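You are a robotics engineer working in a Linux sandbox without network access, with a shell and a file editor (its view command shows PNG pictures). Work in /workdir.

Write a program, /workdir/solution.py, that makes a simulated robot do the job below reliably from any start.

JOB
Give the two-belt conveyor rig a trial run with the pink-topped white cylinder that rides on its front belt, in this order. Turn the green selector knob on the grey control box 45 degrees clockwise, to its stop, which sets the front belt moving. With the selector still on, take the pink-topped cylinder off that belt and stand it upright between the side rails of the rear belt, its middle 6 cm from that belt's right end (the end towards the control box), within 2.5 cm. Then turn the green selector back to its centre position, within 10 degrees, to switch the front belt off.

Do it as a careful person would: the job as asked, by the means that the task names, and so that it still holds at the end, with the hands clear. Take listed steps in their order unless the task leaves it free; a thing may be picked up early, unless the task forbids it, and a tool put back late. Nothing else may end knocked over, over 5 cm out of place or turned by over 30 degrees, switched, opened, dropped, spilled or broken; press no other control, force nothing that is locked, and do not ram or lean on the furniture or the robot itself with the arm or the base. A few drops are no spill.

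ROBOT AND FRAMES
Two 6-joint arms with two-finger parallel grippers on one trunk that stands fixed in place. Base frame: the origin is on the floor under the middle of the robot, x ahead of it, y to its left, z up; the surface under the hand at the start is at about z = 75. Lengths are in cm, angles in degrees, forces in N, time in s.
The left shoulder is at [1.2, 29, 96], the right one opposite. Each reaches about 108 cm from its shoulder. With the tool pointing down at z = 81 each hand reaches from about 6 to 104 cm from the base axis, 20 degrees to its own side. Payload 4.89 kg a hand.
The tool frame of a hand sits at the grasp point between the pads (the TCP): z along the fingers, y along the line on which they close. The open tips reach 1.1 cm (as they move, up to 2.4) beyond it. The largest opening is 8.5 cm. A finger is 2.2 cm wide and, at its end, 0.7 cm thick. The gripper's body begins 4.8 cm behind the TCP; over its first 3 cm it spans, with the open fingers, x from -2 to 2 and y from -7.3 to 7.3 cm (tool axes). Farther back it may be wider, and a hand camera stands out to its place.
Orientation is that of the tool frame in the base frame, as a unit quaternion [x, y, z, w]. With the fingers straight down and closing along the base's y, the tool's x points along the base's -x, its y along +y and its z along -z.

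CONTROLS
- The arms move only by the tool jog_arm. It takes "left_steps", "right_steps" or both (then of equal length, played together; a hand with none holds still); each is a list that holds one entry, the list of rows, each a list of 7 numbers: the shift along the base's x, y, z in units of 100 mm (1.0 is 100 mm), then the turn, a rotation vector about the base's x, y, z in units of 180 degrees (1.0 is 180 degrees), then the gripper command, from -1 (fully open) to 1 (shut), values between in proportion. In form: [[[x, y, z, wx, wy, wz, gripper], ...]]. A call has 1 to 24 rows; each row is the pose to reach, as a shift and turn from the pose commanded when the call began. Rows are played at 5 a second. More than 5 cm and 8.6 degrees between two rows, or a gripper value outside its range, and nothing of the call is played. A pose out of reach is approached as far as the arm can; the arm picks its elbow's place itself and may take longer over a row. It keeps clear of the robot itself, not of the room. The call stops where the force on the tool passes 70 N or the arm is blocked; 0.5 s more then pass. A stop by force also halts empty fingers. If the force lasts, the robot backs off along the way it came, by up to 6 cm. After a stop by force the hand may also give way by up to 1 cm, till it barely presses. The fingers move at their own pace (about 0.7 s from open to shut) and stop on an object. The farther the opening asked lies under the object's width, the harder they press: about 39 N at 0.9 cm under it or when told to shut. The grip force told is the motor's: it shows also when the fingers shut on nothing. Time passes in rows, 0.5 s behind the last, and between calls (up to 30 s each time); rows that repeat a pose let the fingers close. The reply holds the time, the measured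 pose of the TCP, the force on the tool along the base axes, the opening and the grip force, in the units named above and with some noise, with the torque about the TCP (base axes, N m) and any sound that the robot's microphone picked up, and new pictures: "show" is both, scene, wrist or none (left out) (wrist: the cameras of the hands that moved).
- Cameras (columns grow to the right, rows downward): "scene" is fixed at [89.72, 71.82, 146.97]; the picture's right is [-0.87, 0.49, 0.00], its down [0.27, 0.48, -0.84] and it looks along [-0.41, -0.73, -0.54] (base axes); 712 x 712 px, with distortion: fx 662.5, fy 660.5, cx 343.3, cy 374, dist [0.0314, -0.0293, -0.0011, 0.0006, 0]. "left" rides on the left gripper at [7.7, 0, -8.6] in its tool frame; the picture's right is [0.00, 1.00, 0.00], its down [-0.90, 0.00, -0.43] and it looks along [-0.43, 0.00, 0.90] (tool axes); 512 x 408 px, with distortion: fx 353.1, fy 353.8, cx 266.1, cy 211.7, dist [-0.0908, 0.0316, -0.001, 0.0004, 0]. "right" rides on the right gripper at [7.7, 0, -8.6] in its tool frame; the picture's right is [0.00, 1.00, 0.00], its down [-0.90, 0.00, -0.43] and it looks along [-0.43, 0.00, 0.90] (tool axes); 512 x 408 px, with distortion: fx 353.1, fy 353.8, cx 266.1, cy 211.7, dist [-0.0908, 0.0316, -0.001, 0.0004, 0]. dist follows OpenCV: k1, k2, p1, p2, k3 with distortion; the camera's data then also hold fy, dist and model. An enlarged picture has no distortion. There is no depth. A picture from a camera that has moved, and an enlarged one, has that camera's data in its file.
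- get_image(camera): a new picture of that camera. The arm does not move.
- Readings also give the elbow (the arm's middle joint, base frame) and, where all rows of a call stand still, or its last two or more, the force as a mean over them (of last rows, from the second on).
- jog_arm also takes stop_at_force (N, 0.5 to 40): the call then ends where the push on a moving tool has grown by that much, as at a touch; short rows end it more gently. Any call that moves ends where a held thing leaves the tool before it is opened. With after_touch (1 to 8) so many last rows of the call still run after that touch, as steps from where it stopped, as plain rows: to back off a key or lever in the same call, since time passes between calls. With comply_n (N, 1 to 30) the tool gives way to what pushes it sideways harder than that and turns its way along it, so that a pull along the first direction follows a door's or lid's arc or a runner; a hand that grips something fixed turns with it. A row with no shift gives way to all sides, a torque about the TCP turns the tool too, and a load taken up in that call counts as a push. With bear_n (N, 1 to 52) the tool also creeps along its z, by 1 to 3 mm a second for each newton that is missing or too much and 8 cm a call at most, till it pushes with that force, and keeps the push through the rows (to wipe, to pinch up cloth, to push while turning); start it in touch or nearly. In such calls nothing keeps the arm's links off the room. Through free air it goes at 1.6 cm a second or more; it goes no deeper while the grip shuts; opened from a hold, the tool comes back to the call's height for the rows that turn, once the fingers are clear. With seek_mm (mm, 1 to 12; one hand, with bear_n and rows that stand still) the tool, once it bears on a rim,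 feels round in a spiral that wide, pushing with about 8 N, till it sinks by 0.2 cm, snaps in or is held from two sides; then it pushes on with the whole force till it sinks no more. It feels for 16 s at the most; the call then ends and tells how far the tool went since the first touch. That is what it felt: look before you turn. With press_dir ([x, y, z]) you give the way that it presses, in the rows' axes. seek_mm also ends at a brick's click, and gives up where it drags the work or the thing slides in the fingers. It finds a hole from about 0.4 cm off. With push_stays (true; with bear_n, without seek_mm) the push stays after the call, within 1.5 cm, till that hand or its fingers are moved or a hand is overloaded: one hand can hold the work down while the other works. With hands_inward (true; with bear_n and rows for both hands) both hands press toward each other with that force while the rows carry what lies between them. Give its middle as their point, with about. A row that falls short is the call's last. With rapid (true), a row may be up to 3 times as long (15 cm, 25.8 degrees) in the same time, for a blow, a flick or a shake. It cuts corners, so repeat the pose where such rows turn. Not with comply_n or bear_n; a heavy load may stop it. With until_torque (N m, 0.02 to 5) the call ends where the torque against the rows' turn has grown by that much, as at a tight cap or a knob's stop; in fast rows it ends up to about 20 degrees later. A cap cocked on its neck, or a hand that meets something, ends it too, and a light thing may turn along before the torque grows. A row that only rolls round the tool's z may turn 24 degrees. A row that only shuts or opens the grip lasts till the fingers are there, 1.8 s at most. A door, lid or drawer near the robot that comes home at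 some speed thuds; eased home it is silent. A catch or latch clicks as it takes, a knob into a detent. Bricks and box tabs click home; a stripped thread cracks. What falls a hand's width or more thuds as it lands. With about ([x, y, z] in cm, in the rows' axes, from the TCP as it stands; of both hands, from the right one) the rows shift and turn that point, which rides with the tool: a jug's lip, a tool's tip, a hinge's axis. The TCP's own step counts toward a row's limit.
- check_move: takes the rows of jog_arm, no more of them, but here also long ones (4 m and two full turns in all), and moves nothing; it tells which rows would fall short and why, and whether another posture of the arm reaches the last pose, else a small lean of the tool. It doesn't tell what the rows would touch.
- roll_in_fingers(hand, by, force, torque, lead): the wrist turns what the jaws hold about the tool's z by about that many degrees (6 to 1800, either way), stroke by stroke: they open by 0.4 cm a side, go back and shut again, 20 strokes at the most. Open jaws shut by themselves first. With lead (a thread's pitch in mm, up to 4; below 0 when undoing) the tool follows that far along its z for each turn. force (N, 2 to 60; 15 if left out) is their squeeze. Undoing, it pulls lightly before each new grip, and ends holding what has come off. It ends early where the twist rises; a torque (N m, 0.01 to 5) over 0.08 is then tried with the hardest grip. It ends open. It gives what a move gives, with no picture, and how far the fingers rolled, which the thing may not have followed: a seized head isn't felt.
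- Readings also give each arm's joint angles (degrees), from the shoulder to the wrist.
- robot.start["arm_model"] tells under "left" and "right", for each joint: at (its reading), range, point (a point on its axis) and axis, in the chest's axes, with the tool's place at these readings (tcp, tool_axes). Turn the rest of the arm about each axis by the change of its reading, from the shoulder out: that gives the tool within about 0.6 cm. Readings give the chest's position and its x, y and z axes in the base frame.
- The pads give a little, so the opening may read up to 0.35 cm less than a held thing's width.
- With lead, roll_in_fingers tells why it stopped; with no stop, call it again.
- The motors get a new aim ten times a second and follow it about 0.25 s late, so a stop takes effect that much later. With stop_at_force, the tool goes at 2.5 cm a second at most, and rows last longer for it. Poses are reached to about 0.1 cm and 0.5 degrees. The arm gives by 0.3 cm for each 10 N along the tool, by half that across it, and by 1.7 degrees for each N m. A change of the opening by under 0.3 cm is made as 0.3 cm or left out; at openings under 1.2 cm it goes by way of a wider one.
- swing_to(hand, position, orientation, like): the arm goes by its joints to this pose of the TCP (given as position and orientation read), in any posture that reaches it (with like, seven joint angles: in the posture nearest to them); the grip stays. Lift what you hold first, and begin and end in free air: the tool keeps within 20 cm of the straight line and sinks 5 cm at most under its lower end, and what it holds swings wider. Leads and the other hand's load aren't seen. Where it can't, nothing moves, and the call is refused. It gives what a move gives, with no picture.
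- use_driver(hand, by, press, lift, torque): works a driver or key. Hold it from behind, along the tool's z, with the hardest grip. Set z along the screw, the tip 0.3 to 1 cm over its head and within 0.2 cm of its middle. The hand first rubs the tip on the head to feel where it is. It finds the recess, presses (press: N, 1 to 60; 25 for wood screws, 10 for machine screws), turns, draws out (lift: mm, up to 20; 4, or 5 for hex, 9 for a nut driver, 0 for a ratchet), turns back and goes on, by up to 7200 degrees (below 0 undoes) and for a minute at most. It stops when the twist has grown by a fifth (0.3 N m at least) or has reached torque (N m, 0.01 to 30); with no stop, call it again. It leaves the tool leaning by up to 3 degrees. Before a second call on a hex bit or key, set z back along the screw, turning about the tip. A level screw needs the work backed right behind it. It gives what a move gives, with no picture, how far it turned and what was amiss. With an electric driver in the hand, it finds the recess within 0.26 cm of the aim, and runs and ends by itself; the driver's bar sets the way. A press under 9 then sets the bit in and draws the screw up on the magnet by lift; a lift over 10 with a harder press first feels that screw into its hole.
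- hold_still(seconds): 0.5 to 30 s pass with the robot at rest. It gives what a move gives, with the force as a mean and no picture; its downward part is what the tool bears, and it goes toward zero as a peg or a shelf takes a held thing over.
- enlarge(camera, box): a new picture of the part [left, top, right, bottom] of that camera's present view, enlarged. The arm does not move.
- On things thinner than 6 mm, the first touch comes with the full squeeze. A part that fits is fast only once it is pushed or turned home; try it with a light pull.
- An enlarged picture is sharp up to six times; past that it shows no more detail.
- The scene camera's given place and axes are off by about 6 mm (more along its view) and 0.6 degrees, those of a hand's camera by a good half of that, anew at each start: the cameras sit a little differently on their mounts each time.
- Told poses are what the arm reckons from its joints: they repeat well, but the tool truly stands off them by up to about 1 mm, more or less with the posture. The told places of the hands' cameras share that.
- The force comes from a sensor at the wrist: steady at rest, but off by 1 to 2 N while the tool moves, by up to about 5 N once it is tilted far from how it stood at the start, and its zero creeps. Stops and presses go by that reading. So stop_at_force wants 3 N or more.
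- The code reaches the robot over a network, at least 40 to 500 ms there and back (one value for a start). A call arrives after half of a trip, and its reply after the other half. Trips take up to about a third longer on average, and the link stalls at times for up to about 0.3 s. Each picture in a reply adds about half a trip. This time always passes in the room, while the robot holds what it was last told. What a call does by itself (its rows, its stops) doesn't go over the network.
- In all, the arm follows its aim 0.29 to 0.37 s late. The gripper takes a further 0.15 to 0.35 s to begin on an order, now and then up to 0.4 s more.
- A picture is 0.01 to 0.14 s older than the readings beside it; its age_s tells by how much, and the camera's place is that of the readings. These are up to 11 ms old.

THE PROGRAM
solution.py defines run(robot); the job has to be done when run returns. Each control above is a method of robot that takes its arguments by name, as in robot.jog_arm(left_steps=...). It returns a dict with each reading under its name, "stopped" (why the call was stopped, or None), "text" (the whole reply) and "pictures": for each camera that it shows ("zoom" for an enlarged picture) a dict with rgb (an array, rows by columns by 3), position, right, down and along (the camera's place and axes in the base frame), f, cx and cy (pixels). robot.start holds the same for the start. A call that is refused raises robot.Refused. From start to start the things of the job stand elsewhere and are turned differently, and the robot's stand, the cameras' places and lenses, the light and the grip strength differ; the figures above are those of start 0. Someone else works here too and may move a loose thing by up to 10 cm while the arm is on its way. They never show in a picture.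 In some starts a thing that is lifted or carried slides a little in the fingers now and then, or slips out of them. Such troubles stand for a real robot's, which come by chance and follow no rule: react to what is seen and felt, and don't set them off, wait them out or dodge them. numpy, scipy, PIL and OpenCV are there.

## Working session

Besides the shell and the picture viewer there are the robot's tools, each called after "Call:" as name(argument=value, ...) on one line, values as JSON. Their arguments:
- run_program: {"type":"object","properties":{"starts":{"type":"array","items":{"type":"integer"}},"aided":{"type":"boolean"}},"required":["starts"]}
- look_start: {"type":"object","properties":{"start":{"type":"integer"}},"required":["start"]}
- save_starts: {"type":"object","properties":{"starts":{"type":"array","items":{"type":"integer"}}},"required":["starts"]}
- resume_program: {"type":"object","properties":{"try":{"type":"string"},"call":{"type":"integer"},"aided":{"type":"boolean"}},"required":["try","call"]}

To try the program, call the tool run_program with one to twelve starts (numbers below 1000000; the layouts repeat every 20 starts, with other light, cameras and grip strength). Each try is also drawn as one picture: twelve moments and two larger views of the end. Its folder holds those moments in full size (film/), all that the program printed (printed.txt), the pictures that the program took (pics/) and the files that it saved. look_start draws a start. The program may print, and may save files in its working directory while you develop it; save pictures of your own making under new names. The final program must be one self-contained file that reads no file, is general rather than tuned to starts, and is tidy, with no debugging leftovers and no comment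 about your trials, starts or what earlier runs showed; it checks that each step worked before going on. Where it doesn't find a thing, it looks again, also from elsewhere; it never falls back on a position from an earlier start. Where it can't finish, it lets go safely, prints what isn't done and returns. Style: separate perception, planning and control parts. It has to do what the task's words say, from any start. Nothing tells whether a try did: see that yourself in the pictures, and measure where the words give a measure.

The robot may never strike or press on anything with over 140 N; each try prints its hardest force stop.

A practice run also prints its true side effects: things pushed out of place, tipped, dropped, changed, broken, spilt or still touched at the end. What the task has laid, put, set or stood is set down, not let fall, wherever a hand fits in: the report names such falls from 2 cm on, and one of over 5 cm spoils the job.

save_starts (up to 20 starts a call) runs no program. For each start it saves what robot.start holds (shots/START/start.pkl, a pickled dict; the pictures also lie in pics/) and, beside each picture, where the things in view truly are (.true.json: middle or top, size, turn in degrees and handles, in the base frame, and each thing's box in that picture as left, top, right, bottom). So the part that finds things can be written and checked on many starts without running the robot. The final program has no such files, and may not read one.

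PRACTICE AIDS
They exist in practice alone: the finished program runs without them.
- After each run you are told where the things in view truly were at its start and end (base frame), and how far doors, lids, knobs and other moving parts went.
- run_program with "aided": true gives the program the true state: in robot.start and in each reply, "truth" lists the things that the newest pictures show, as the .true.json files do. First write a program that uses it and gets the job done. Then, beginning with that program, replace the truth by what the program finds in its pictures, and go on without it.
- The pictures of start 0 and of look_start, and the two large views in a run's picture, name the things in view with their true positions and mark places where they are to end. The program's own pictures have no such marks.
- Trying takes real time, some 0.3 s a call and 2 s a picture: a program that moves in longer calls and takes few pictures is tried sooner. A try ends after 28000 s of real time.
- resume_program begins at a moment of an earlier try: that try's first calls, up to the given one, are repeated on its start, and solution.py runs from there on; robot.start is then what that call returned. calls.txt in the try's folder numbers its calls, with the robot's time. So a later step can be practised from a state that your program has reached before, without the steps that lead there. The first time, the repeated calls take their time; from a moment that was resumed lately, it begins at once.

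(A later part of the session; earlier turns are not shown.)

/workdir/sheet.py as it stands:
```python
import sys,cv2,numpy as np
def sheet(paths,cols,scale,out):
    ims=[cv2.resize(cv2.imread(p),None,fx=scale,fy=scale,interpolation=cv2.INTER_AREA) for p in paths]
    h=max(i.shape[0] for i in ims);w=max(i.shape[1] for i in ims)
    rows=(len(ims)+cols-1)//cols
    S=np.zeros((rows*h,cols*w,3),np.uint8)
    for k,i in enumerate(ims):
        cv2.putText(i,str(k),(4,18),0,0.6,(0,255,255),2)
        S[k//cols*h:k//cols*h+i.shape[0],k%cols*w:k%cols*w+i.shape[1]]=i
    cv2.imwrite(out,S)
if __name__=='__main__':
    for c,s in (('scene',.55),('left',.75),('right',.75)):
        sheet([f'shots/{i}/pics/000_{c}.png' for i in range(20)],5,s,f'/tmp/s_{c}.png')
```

Call:
run_program(starts=[0], aided=true)

```text
start 0: the program ran to its end; ended at 71 s after 32 calls; force stops 0; side effects: none; picture: runs/004_start0/film.png
truly, at the start (base frame, cm): front belt selector middle [49.6, -32.2, 80.2], turned to 0.0 degrees (shut -45.0, open 45.0); pink-topped cylinder middle [60.0, 33.9, 86.4], turned -90.0 degrees; rear belt right end top [85.1, -6.8, 82.9], turned -90.0 degrees; pink-spot cap middle [60.0, 33.9, 89.6], turned -90.0 degrees; front drive wheel middle [59.1, -11.6, 80.1], turned to 0.0 degrees (shut 0.0, open 360.0); power switch middle [55.9, -31.0, 79.6], turned to 11.0 degrees (shut -11.0, open 11.0); rear belt selector middle [49.6, -38.8, 80.2], turned to 0.0 degrees (shut -45.0, open 45.0); front idler wheel middle [59.1, 35.9, 80.1], turned to 0.0 degrees (shut 0.0, open 360.0); sensor lead middle [58.4, -12.8, 75.9]; control lead middle [67.9, -13.7, 78.8]; speed dial middle [49.6, -45.4, 80.2], turned to 90.0 degrees (shut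 0.0, open 180.0); jog button middle [55.9, -43.5, 79.4], slid to -0.0 (shut 0.0, open 0.3); speed table note middle [51.9, -22.1, 75.1], its own corners [[46.7, -17.1, 75.0], [46.6, -27.1, 75.0], [57.1, -27.1, 75.0], [57.2, -17.1, 75.0]], 100% lying open; reset button middle [55.9, -47.0, 79.4], slid to -0.0 (shut 0.0, open 0.3); emergency stop button middle [55.8, -52.1, 81.9], slid to 0.0 (shut 0.0, open 0.6); pin note middle [61.2, -21.1, 75.0], its own corners [[58.7, -17.0, 75.0], [60.6, -25.8, 75.0], [63.6, -25.1, 75.0], [61.7, -16.3, 75.0]], 100% lying open
truly, at the end (base frame, cm): front belt selector middle [49.6, -32.2, 80.2], turned to 45.0 degrees (shut -45.0, open 45.0); pink-topped cylinder middle [60.0, -8.4, 86.4], turned -90.0 degrees; rear belt right end top [85.1, -6.8, 82.9], turned -90.0 degrees; rear drive wheel middle [84.3, -10.4, 80.1], turned to 0.0 degrees (shut 0.0, open 360.0); kit box lid middle [104.0, -6.6, 81.9], turned -90.0 degrees; sealed antistatic sachet middle [88.7, -20.4, 75.3], turned -81.0 degrees; control lead middle [67.9, -13.7, 78.8]; wiring list middle [75.7, -20.5, 75.0], turned -87.0 degrees; component kit box middle [104.0, -6.6, 78.7], turned -90.0 degrees; pink-spot cap middle [60.0, -8.4, 89.6], turned -90.0 degrees; front drive wheel middle [59.1, -11.6, 80.1], turned to 925.5 degrees (shut 0.0, open 360.0); laptop lid middle [88.6, -35.4, 88.5], turned to 100.9 degrees (shut 0.0, open 135.0); sensor lead middle [58.4, -12.8, 75.9]; pin note middle [61.2, -21.1, 75.0], its own corners [[58.7, -17.0, 75.0], [60.6, -25.8, 75.0], [63.6, -25.1, 75.0], [61.7, -16.3, 75.0]], 100% lying open; pink card folder middle [83.8, -34.8, 75.1], turned -82.0 degrees; front idler wheel middle [59.1, 35.9, 80.1], turned to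 925.5 degrees (shut 0.0, open 360.0)
truly, parts that move: front belt selector turns from -45 (shut) to 45 (open) degrees: 0 at the start, 0 to 45 on the way, 45 at the end; front drive wheel turns from 0 (shut) to 360 (open) degrees: 0 at the start, 0 to 925.5 on the way, 925.5 at the end; power switch turns from -11 (shut) to 11 (open) degrees: 11 at the start, 11 to 11 on the way, 11 at the end; rear belt selector turns from -45 (shut) to 45 (open) degrees: 0 at the start, 0 to 0 on the way, 0 at the end; front idler wheel turns from 0 (shut) to 360 (open) degrees: 0 at the start, 0 to 925.5 on the way, 925.5 at the end; speed dial turns from 0 (shut) to 180 (open) degrees: 90 at the start, 90 to 90 on the way, 90 at the end; jog button slides from 0 (shut) to 3 (open) mm: -0 at the start, -0 to -0 on the way, -0 at the end; reset button slides from 0 (shut) to 3 (open) mm: -0 at the start, -0 to -0 on the way, -0 at the end
 13.9 [49.6, -32.2, 82.47] [-4.7, 11.7, 0.0, 130.5, 142.1, 90.2, 40.8] [-0.4, -0.1, 0.1] [-0.02, -0.04, 0.26] 1.0 14.7 None sel 45.0 cyl [60.0, 26.1, 86.4] 0 ['heard: click']
 23.1 [59.95, -8.4, 98.37] [19.8, 21.1, 0.0, 88.3, 109.2, 90.2, 19.9] [-0.3, -0.2, -0.2] [0.02, -0.05, -0.01] 8.48 0.1 None sel 45.0 cyl [60.0, -8.4, 86.4] 0 []
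 26.4 [49.99, -8.43, 92.39] [32.1, 15.1, 0.0, 129.5, 180.1, 110.2, 25.6] [-1.9, 1.2, 1.6] [-0.09, -0.16, -0.07] 8.48 0.1 None sel 45.0 cyl [60.0, -8.4, 86.4] 0 []
 36.6 [60.02, -8.39, 102.41] [19.7, 19.4, 0.0, 84.6, 104.0, 90.0, -145.3] [-0.5, -0.1, -0.2] [0.01, -0.07, 0.0] 8.48 0.1 None sel 45.0 cyl [60.0, -8.4, 86.4] 0 []
 39.6 [85.11, -6.8, 94.87] [16.0, 43.0, 0.0, 74.5, 152.2, 93.4, -154.9] [-2.1, 0.8, 0.7] [-0.08, -0.26, -0.05] 8.48 0.0 None sel 45.0 cyl [60.0, -8.4, 86.4] 0 []
 42.1 [80.04, -6.83, 94.9] [17.2, 37.5, 0.0, 84.4, 156.6, 94.1, -153.9] [-1.4, 0.1, 0.7] [0.02, -0.19, 0.02] 8.48 0.0 None sel 45.0 cyl [60.0, -8.4, 86.4] 0 []
 44.9 [85.05, -1.76, 94.87] [19.8, 46.0, 0.0, 68.9, 149.4, 95.5, -151.8] [-1.7, 0.1, 0.7] [0.01, -0.23, 0.02] 8.48 0.2 None sel 45.0 cyl [60.0, -8.4, 86.4] 0 []
 47.5 [85.06, -6.78, 100.87] [16.1, 39.5, 0.0, 71.1, 145.4, 93.3, -154.9] [-1.8, 0.8, -0.2] [-0.06, -0.3, -0.04] 8.48 0.2 None sel 45.0 cyl [60.0, -8.4, 86.4] 0 []
 57.9 [77.06, -6.81, 90.86] [19.6, 38.3, 0.0, 86.3, 153.1, 99.7, 17.2] [-1.9, -0.1, 0.8] [0.03, -0.26, 0.03] 8.48 0.0 None sel 45.0 cyl [60.0, -8.4, 86.4] 0 []
 60.7 [85.08, -6.74, 88.86] [18.4, 48.5, 0.0, 77.2, 164.0, 101.8, 14.4] [-1.9, 0.4, 1.0] [-0.02, -0.22, 0.01] 8.48 0.0 None sel 45.0 cyl [60.0, -8.4, 86.4] 0 []
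 68.5 [83.07, 5.21, 90.89] [23.0, 75.1, 0.0, 2.9, 77.9, 90.1, 112.8] [-0.3, 0.0, -0.1] [0.0, -0.05, 0.01] 8.48 0.0 None sel 45.0 cyl [60.0, -8.4, 86.4] 0 []
 70.9 [85.13, -6.82, 90.93] [15.1, 59.1, 0.0, 34.8, 93.9, 90.0, 104.9] [0.1, 0.3, -0.1] [-0.05, 0.01, 0.01] 8.48 0.1 None sel 45.0 cyl [60.0, -8.4, 86.4] 0 []
```

```bash
cd /workdir; python3 -c "
from sheet import sheet
import glob
f=sorted(glob.glob('runs/004_start0/pics/*right.png')+glob.glob('runs/004_start0/pics/*zoom.png'))[1:]
print([x[-13:] for x in f])
sheet(f[:9],3,1.25,'/tmp/a.png');sheet(f[9:],3,1.25,'/tmp/b.png')"
```

```text
['012_right.png', '/013_zoom.png', '014_right.png', '/015_zoom.png', '019_right.png', '020_right.png', '/021_zoom.png', '022_right.png', '/023_zoom.png', '024_right.png', '/025_zoom.png', '026_right.png', '/027_zoom.png', '031_right.png', '/032_zoom.png', '033_right.png', '036_right.png', '037_right.png']
```

View /tmp/a.png

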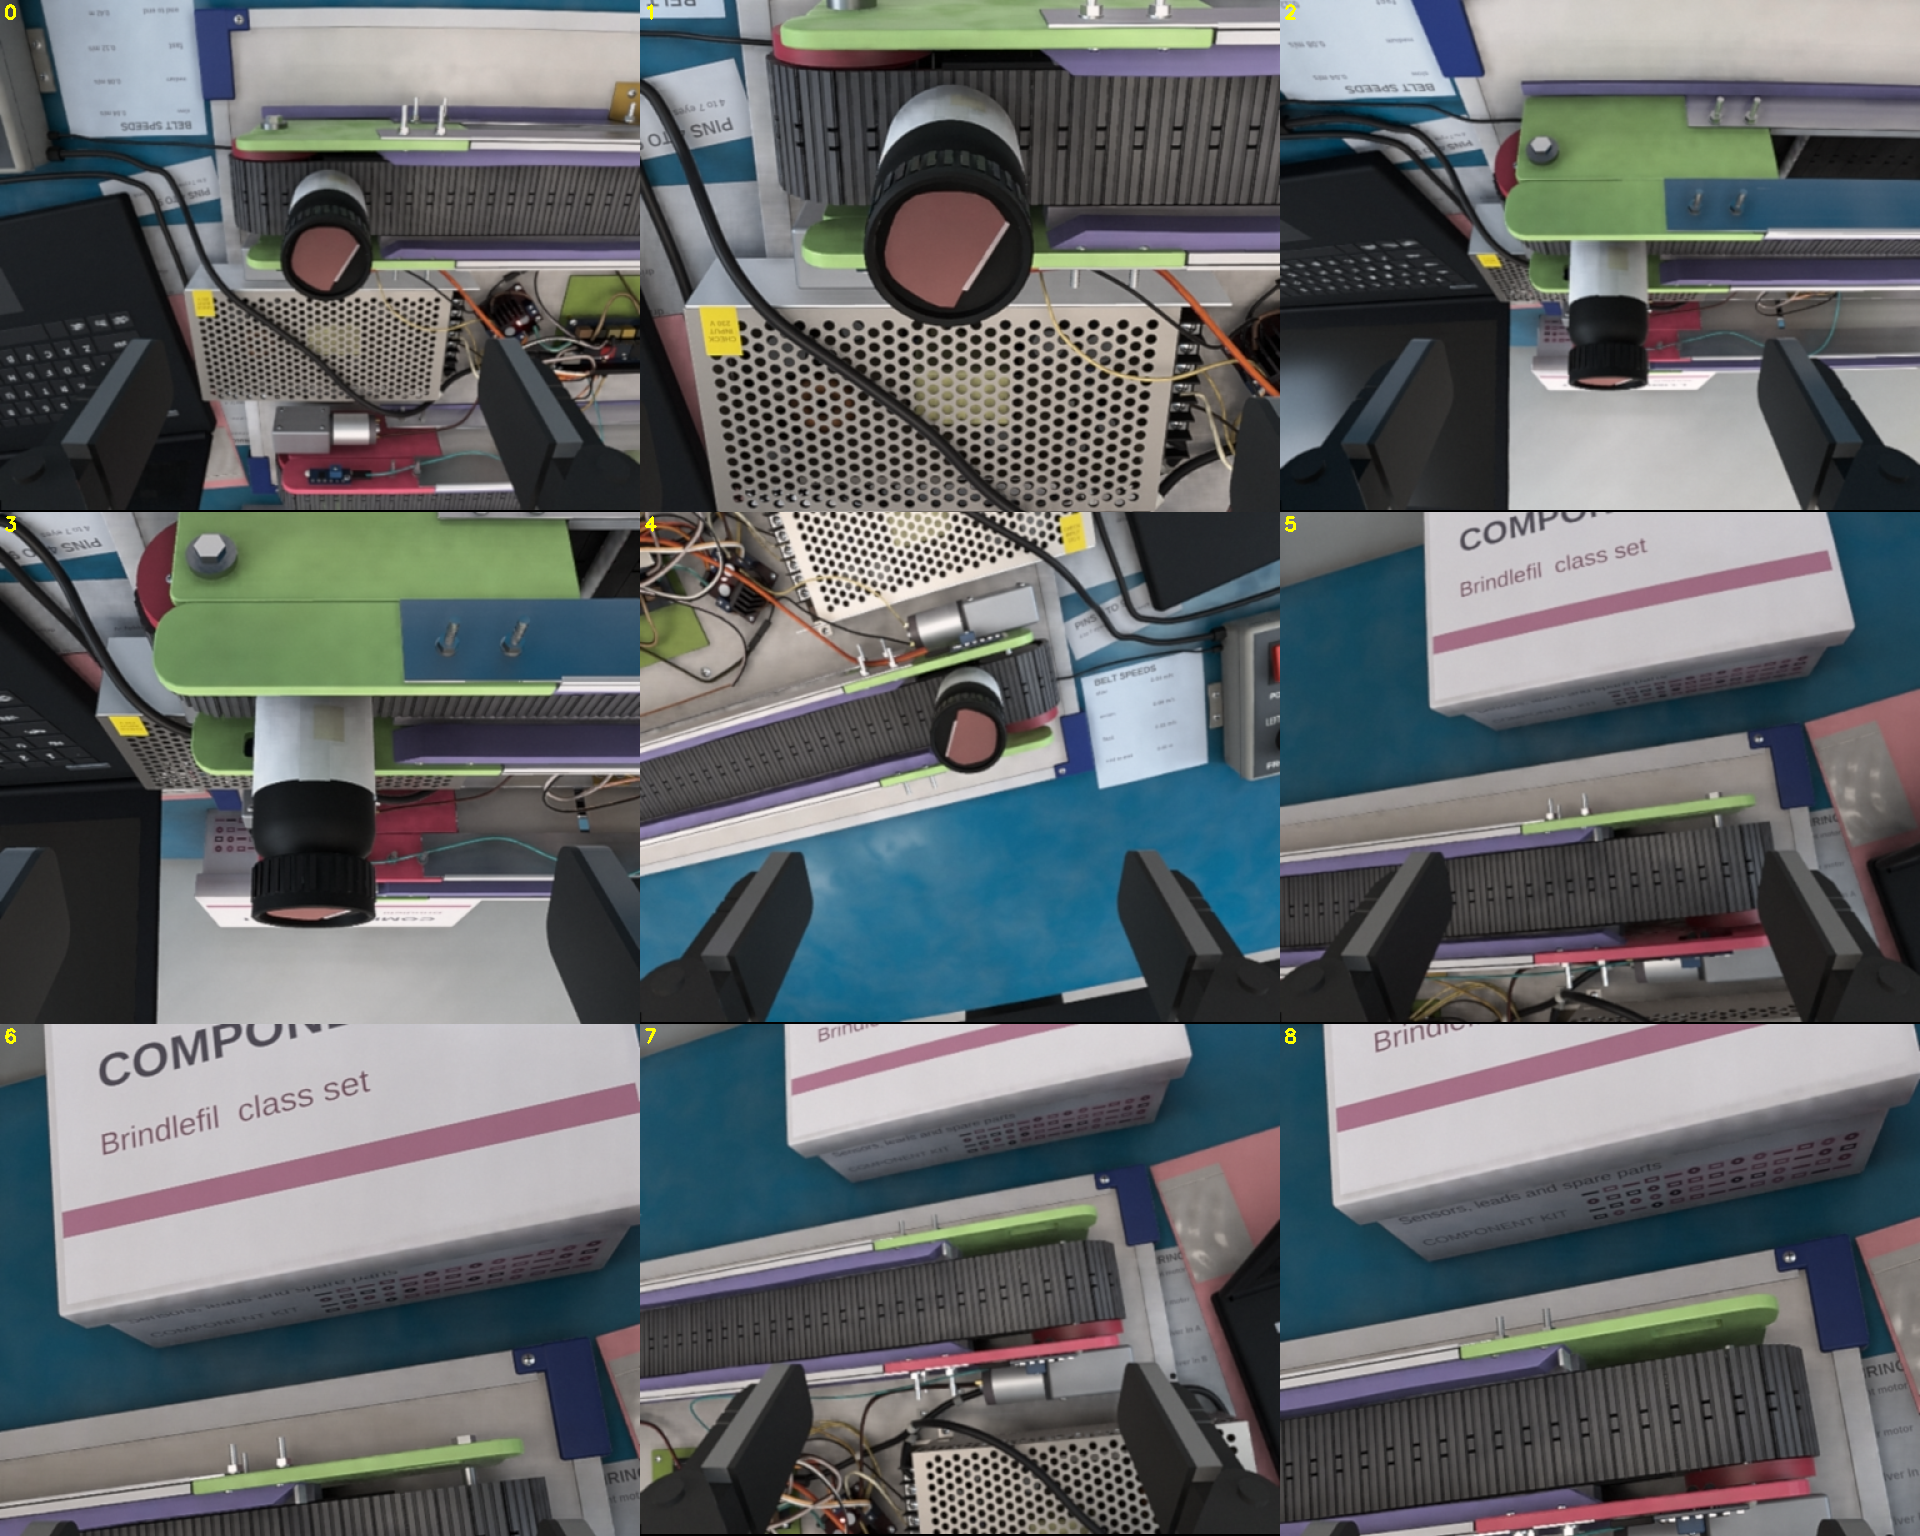

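View /tmp/b.png

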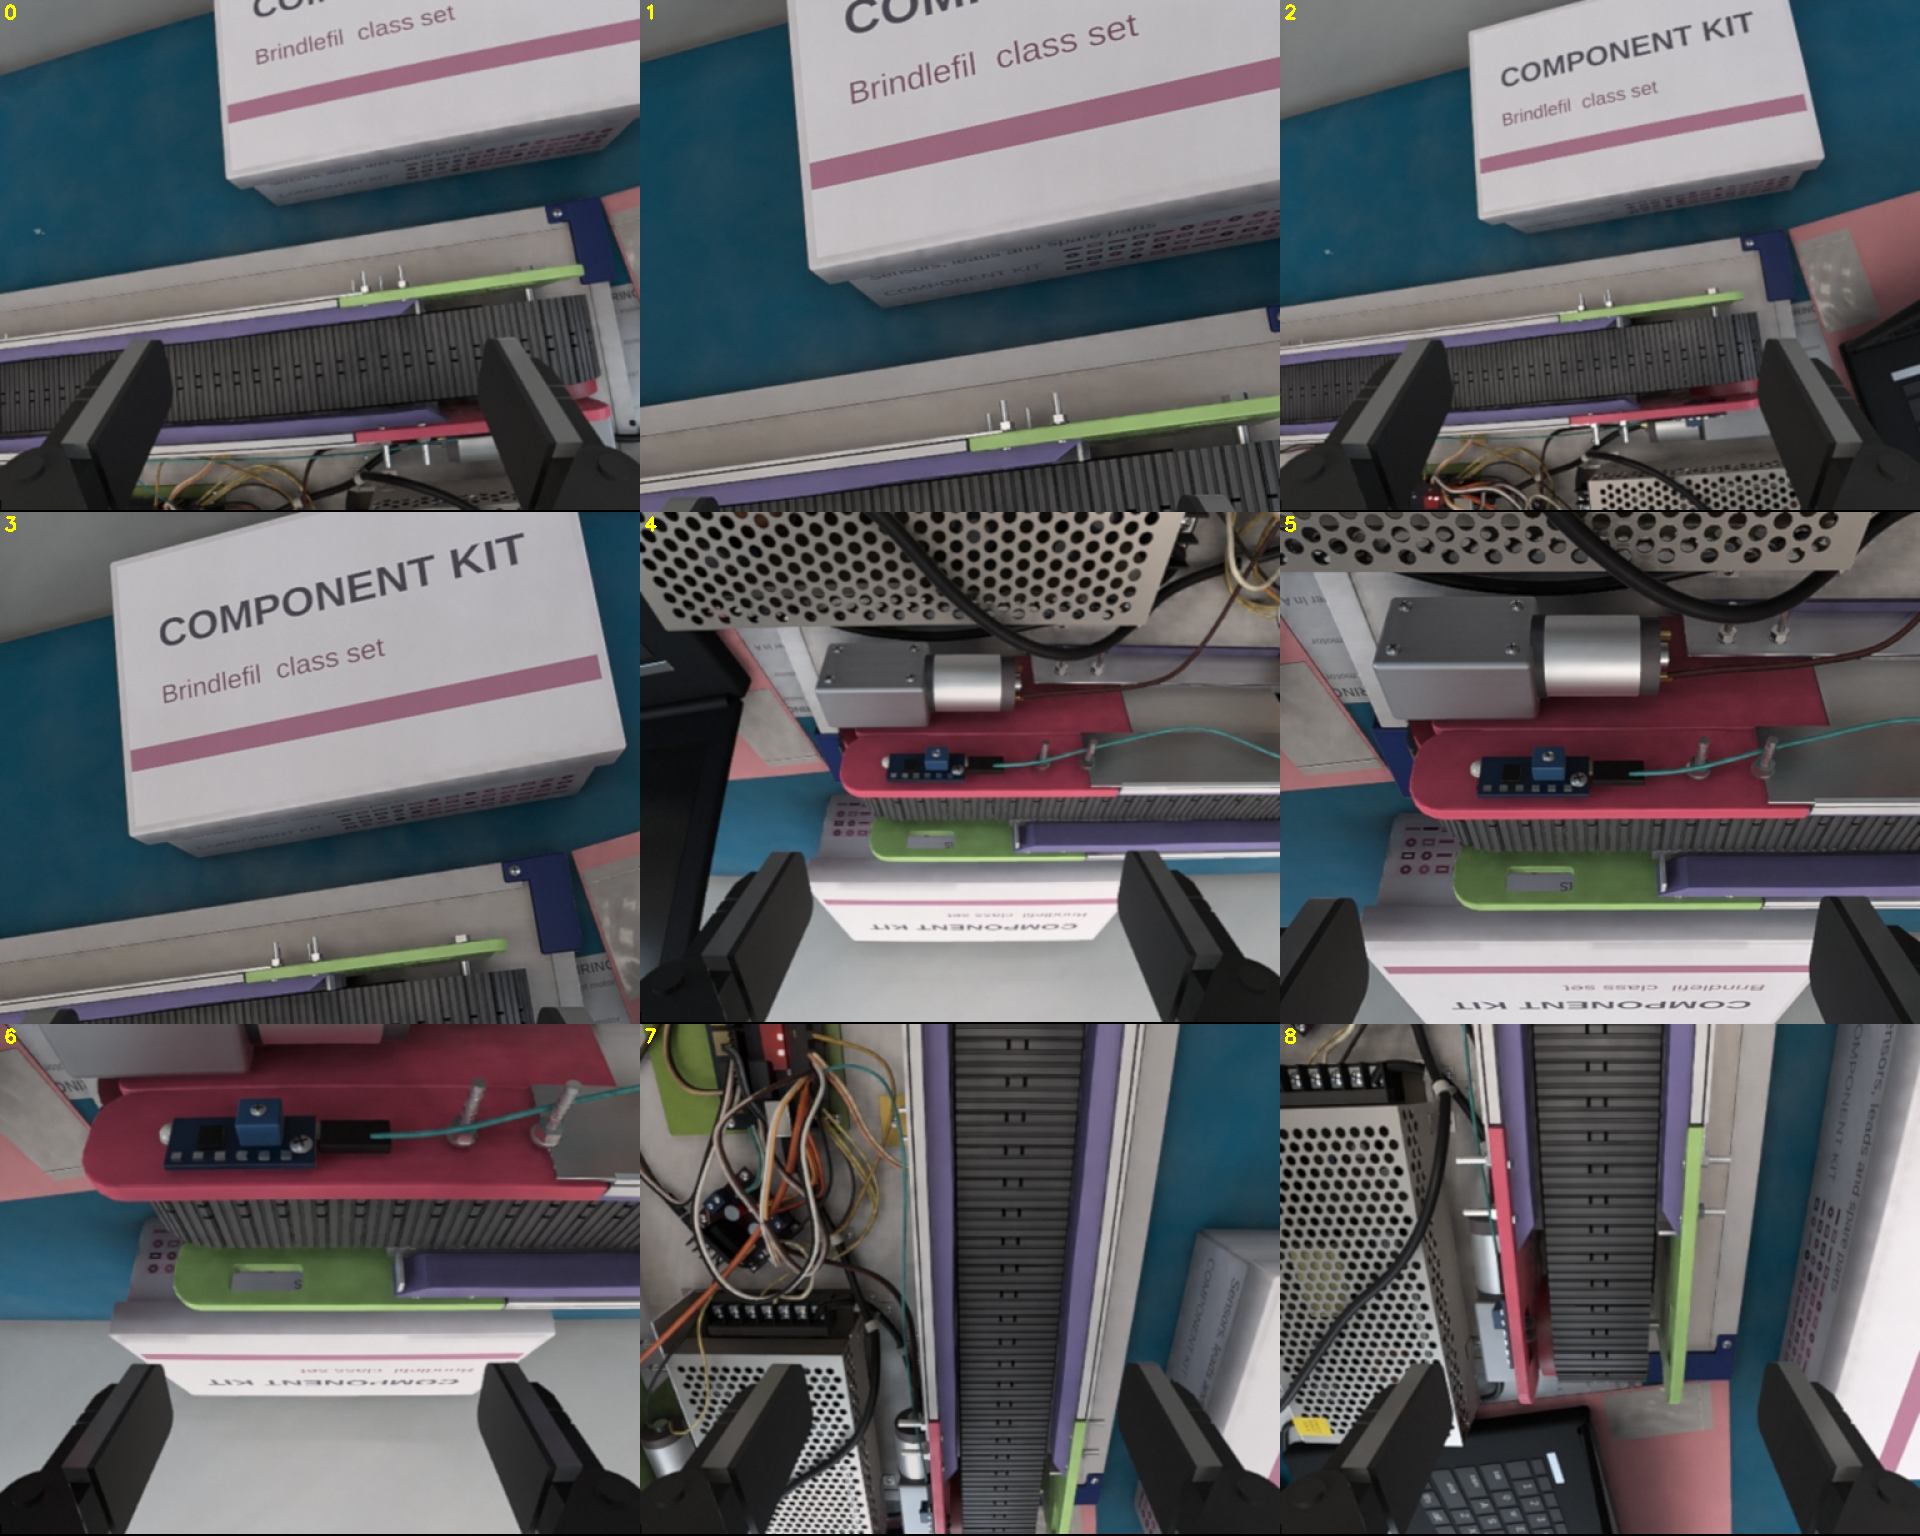

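View /workdir/runs/004_start0/film.png

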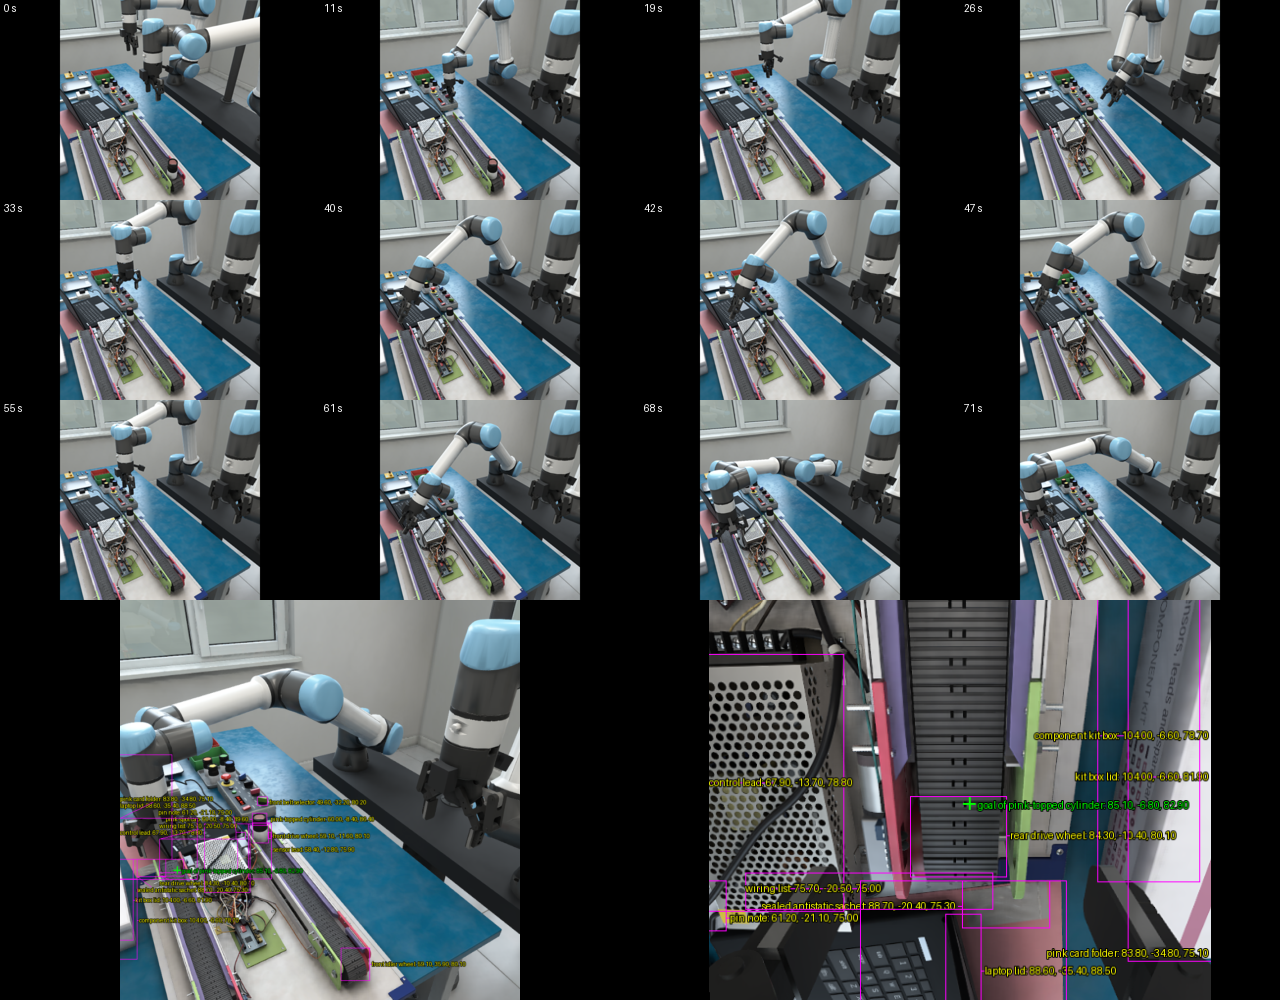

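```bash
cd /workdir; cat > geo.py <<'E'
import numpy as np, cv2, json
def load(p):
    p=p[:-4] if p.endswith('.png') else p
    d=json.load(open(p+'.json')); d={k:(np.array(v) if isinstance(v,list) else v) for k,v in d.items()}
    d['rgb']=cv2.imread(p+'.png')[:,:,::-1].copy(); return d
def proj(d,P):
    P=np.asarray(P,float); q=P-d['position']
    z=q@d['along']; x=q@d['right']/z; y=q@d['down']/z
    if d.get('dist') is not None:
        k1,k2,p1,p2,k3=d['dist']; r=x*x+y*y; s=1+k1*r+k2*r*r+k3*r**3
        x,y=x*s+2*p1*x*y+p2*(r+2*x*x), y*s+p1*(r+2*y*y)+2*p2*x*y
    return np.stack([d['f']*x+d['cx'],d.get('fy',d['f'])*y+d['cy']],-1)
def ray(d,uv):
    K=np.array([[d['f'],0,d['cx']],[0,d.get('fy',d['f']),d['cy']],[0,0,1]])
    n=cv2.undistortPoints(np.array(uv,float).reshape(-1,1,2),K,np.array(d.get('dist',np.zeros(5)),float)).reshape(-1,2)
    return n[:,:1]*d['right']+n[:,1:]*d['down']+d['along']
def tri(obs):
    A=np.zeros((3,3));b=np.zeros(3)
    for d,uv in obs:
        r=ray(d,uv)[0]; r/=np.linalg.norm(r); M=np.eye(3)-np.outer(r,r); A+=M; b+=M@d['position']
    return np.linalg.solve(A,b)
def top(d,x0,x1,y0,y1,z,res=0.03,grid=True):
    xs=np.arange(x1,x0,-res); ys=np.arange(y1,y0,-res)
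    X,Y=np.meshgrid(xs,ys,indexing='ij'); uv=proj(d,np.stack([X,Y,0*X+z],-1)).astype(np.float32)
    im=cv2.remap(d['rgb'][:,:,::-1],uv[...,0],uv[...,1],cv2.INTER_CUBIC)
    if grid:
        o=im.copy()
        for x in range(int(np.ceil(x0)),int(x1)+1):
            r=int((x1-x)/res); cv2.line(o,(0,r),(9999,r),(0,255,255),1); cv2.putText(im,str(x),(0,r),0,.4,(0,255,255))
        for y in range(int(np.ceil(y0)),int(y1)+1):
            r=int((y1-y)/res); cv2.line(o,(r,0),(r,9999),(0,255,255),1); cv2.putText(im,str(y),(r,10),0,.4,(0,255,255))
        im=cv2.addWeighted(im,.75,o,.25,0)
    return im
E
python3 -c "
from geo import *
D='runs/004_start0/pics/'
rows=[]
for n in ['020_right','022_right','037_right','031_right']:
    d=load(D+n); print(n,d['position']); rows.append(np.hstack([top(d,79,91,-16,2,z,0.028) for z in (82.9,84.5,85.2)]))
cv2.imwrite('/tmp/a.png',np.vstack(rows))
"
```

```text
020_right [ 86.62  -9.21 106.12]
022_right [ 81.55  -9.25 106.17]
037_right [85.21  0.91 99.61]
031_right [66.18 -6.73 94.58]
```

View /tmp/a.png

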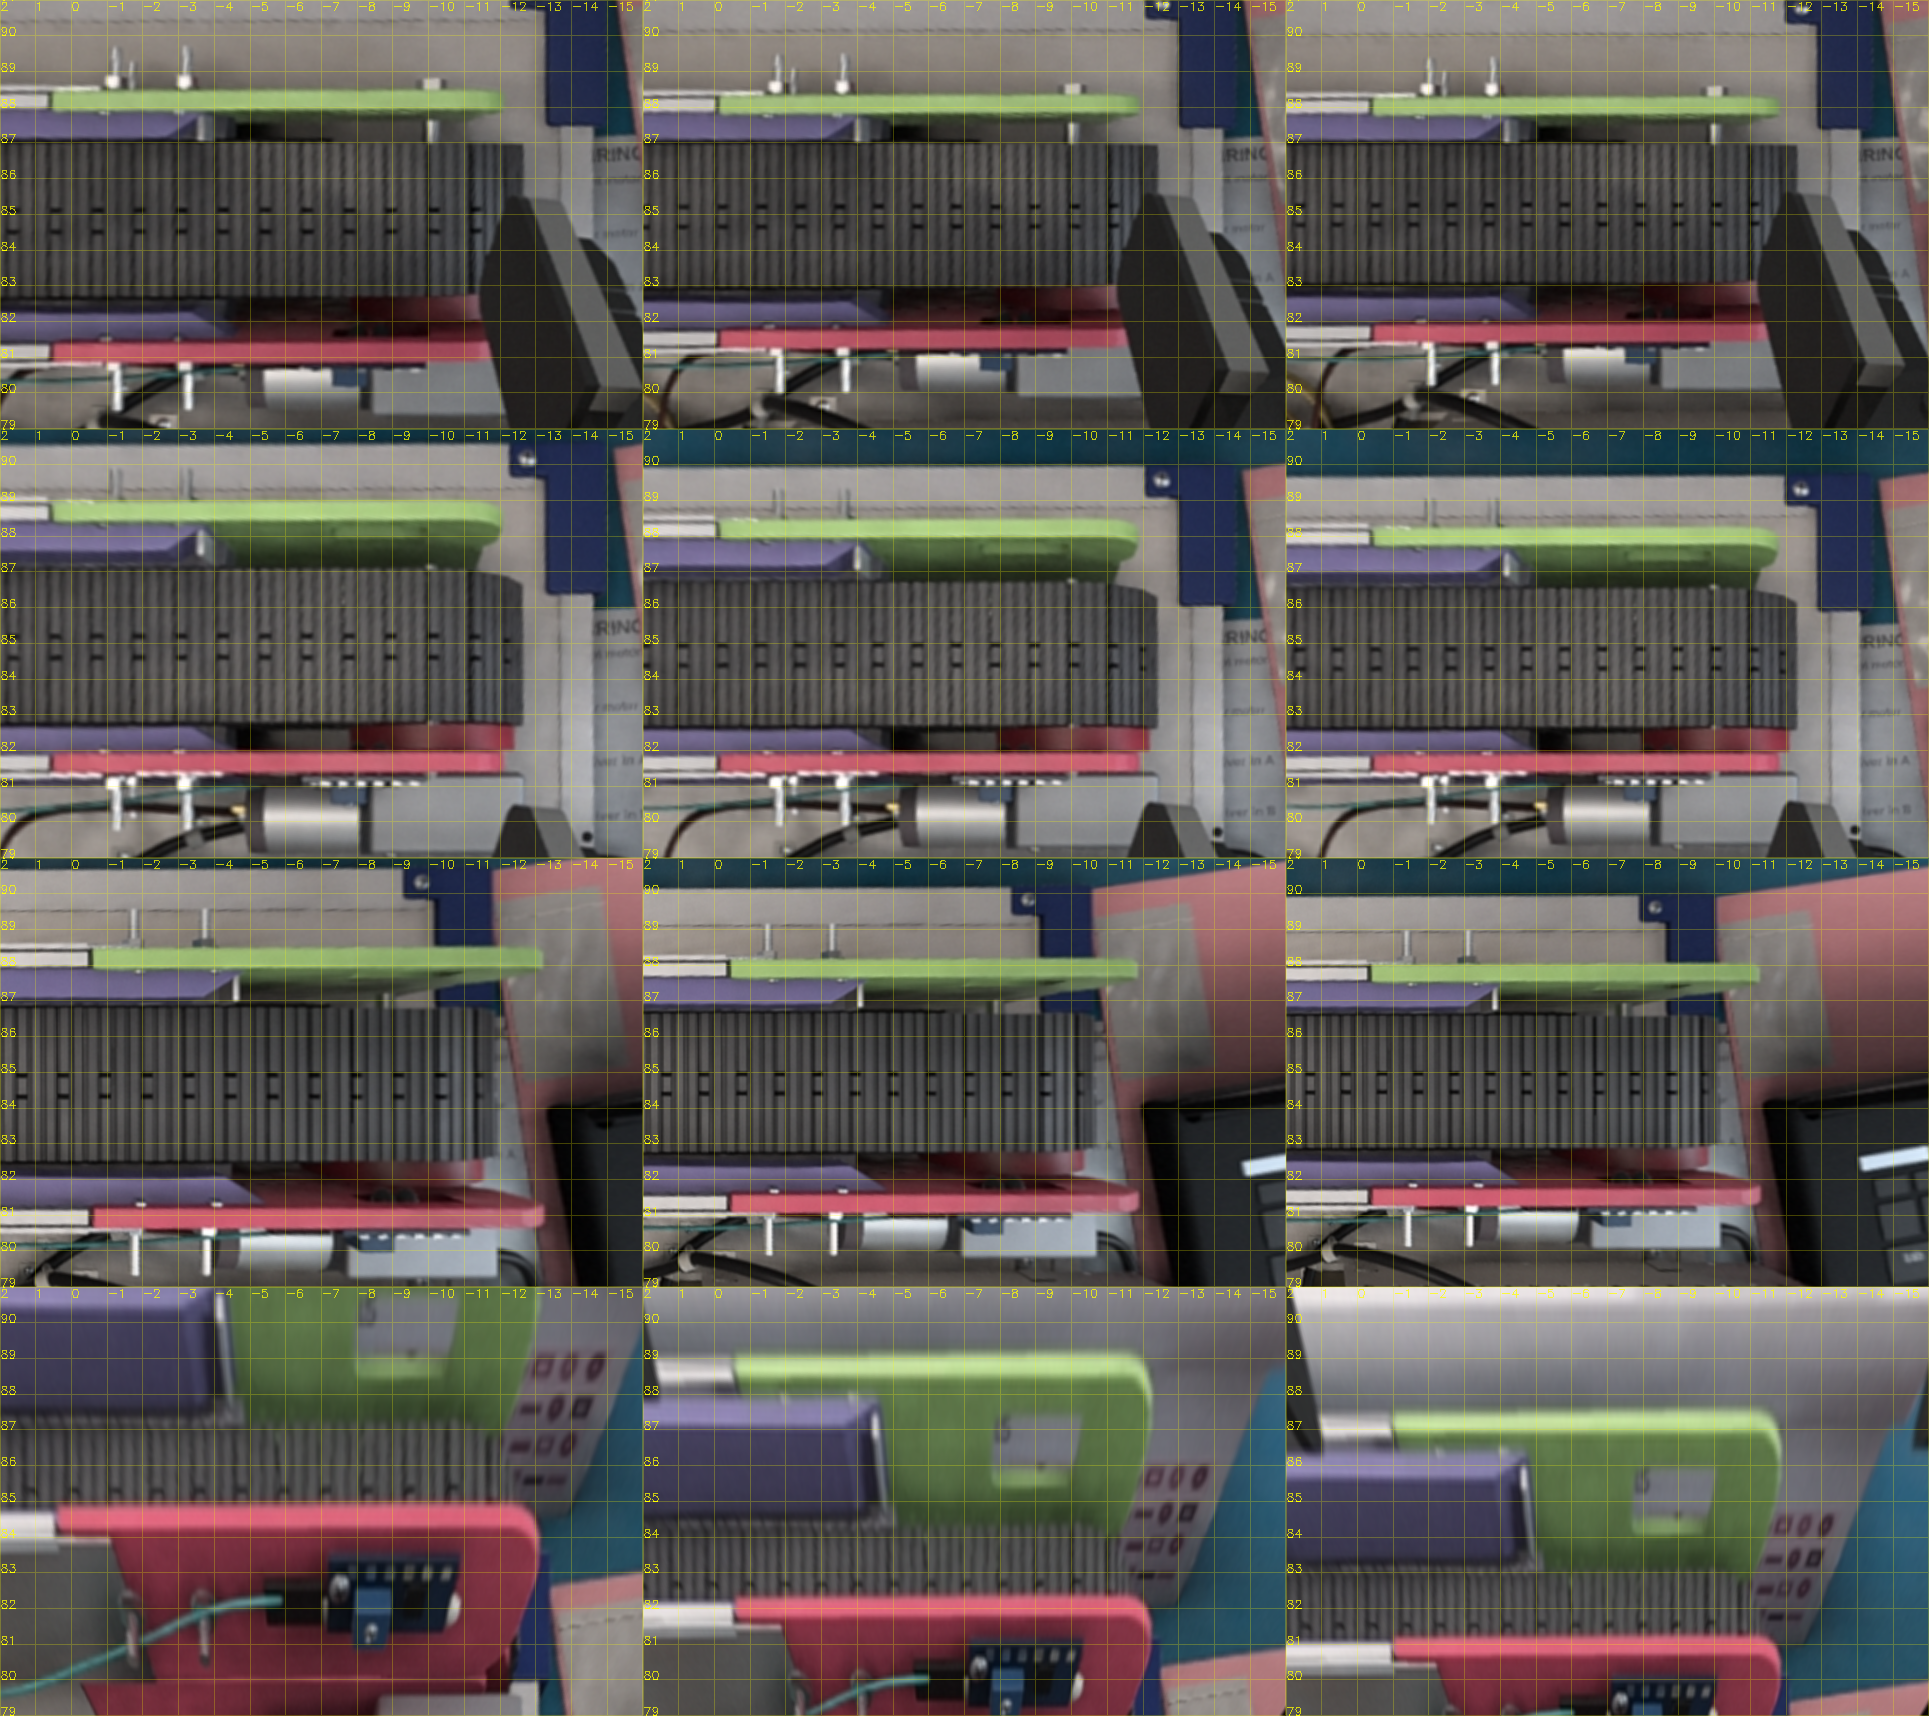

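```bash
cd /workdir; cat > aided1.py <<'E'
import numpy as np
from scipy.spatial.transform import Rotation as Rot
DOWN=Rot.from_quat([0,1,0,0])
def tool(az,tilt,roll=0):
    return Rot.from_euler('ZYZ',[az,-tilt,roll],degrees=True)*DOWN
def truth(r):
    t=r.get('truth'); return {x['name']:x for x in t} if t else {}
class Arm:
    def __init__(s,robot,h):
        s.r=robot; s.h=h; s.g=-1; s.ang=np.zeros(3); s.take(robot.start)
    def take(s,r):
        s.p=np.array(r[s.h+'_position']); s.R=Rot.from_quat(r[s.h+'_orientation']); s.last=r
    def path(s,p,ang,step):
        p=np.array(p,float); ang=np.array(ang,float)
        n=int(max(1,np.ceil(np.linalg.norm(p-s.p)/step),np.ceil(np.abs(ang-s.ang).sum()/7.5)))
        return [(s.p+(p-s.p)*k/n,s.ang+(ang-s.ang)*k/n) for k in range(1,n+1)]
    def row(s,p,a,g): return [float(x) for x in [*((p-s.p)/10),*((tool(*a)*s.R.inv()).as_rotvec()/np.pi),g]]
    def go(s,p=None,ang=None,g=None,step=4.,hold=1,show='none',tag='',**kw):
        p=s.p if p is None else p; ang=s.ang if ang is None else ang; s.g=s.g if g is None else g
        P=s.path(p,ang,step); P+=[P[-1]]*hold
        while P:
            c,P=P[:20],P[20:]
            r=s.r.jog_arm(**{s.h+'_steps':[[s.row(q,a,s.g) for q,a in c]]},show=show if not P else 'none',**kw)
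            s.take(r); s.ang=c[-1][1]
            if r['stopped']: break
        h=s.h;T=truth(r);c=T.get('pink-topped cylinder',{})
        print(tag,r['time'],h,r[h+'_position'],'j',r[h+'_joint angles'][3],r[h+'_joint angles'][6],r[h+'_ft_force'],r[h+'_ft_torque'][2],r[h+'_grip_width'],r[h+'_grasp_force'],r['stopped'],
          'sel',T.get('front belt selector',{}).get('now'),'cyl',c.get('centre'),c.get('tilt'),[l for l in r['text'].split('\n') if 'heard' in l or 'reach' in l])
        return r
    def reach(s,poses):
        rows=[s.row(np.array(p),a,s.g) for p,a in poses]
        r=s.r.check_move(**{s.h+'_steps':[rows]}); print(poses[-1],r['text']); return 'every row is in reach' in r['text']
def run(robot):
    R=Arm(robot,'right'); L=Arm(robot,'left'); T=truth(robot.start)
    sel=np.array(T['front belt selector']['centre']); goal=np.array(T['rear belt right end']['top'])
    L.go([45,35,116],show='wrist',tag='park')
    R.go([45,-28,116],show='wrist',tag='survey')
    R.go(sel+[0,0,16],show='wrist',tag='knob0')
    R.go(sel+[0,0,9],[0,0,90],show='wrist',tag='knob+')
    R.go(sel+[0,0,9],[0,0,-90],show='wrist',tag='knob-')
    def turn(a,b):
        R.go(sel+[0,0,7],[0,0,a],g=0.2)
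        R.go(sel+[0,0,2.3],step=1,stop_at_force=8,tag='down')
        R.go(g=0.9,hold=4,tag='grip')
        R.go(ang=[0,0,b],tag='turn')
        R.go(g=0.2,hold=4)
        R.go(sel+[0,0,9]); R.go(ang=[0,0,b+90],g=-1,show='wrist',tag='check'); R.go(sel+[0,0,24],[0,0,0],show='wrist')
    turn(0,-46)
    base={'right':np.array([6,-42]),'left':np.array([6,42])}
    A=min((R,L),key=lambda a:np.linalg.norm(goal[:2]-base[a.h])); sg=1 if A is R else -1
    r=R.go(sel+[8,24,34],show='both',tag='belt')
    if A is L: R.go([45,-45,116])
    az=lambda p:np.degrees(np.arctan2(*(p[:2]-base[A.h])[::-1]))+sg*8
    c=np.array(truth(r)['pink-topped cylinder']['centre'])
    A.go(c+[0,0,20],[az(c),30,-180*sg],show='wrist',tag='flip')
    for tilt in (30,38,45,52):
        if A.reach([(goal+[2,0,13],[az(goal),tilt,-180*sg])]): break
    A.go(goal+[-6,0,16],[az(goal),tilt,-180*sg],show='wrist',tag='goalview1')
    A.go(goal+[0,0,13],[az(goal),tilt,-180*sg],show='wrist',tag='goalview2')
    r=A.go(c+[0,0,12],[az(c),tilt,-180*sg],show='wrist',tag='hover')
    c=np.array(truth(r)['pink-topped cylinder']['centre'])
    r=A.go(c+[0,0,6],show='wrist',tag='hover2')
    r=A.go(c+[0,0,1.4],show='wrist',step=1.5,stop_at_force=8,tag='around')
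    A.go(g=1,hold=5,show='wrist',tag='grip')
    A.go(c+[0,0,5],step=1.5,show='both',tag='lift')
    for k in (.33,.66,1):
        A.go((1-k)*(c+[0,0,5])+k*(goal+[0,0,8.5]),[(1-k)*az(c)+k*az(goal),tilt,-180*sg],step=2,show='both',tag='carry')
    A.go(goal+[0,0,4],step=.5,stop_at_force=5,show='both',tag='set')
    A.go(g=-0.6,hold=5,show='wrist',tag='open')
    A.go(goal+[0,0,13],step=2,show='both',tag='up')
    A.go(c+[0,0,24],[0,0,0],g=-1)
    if A is L: L.go([45,35,116])
    R.go(sel+[0,0,24])
    turn(-45,0)
E
cp aided1.py solution.py
```

```text
(no output)
```

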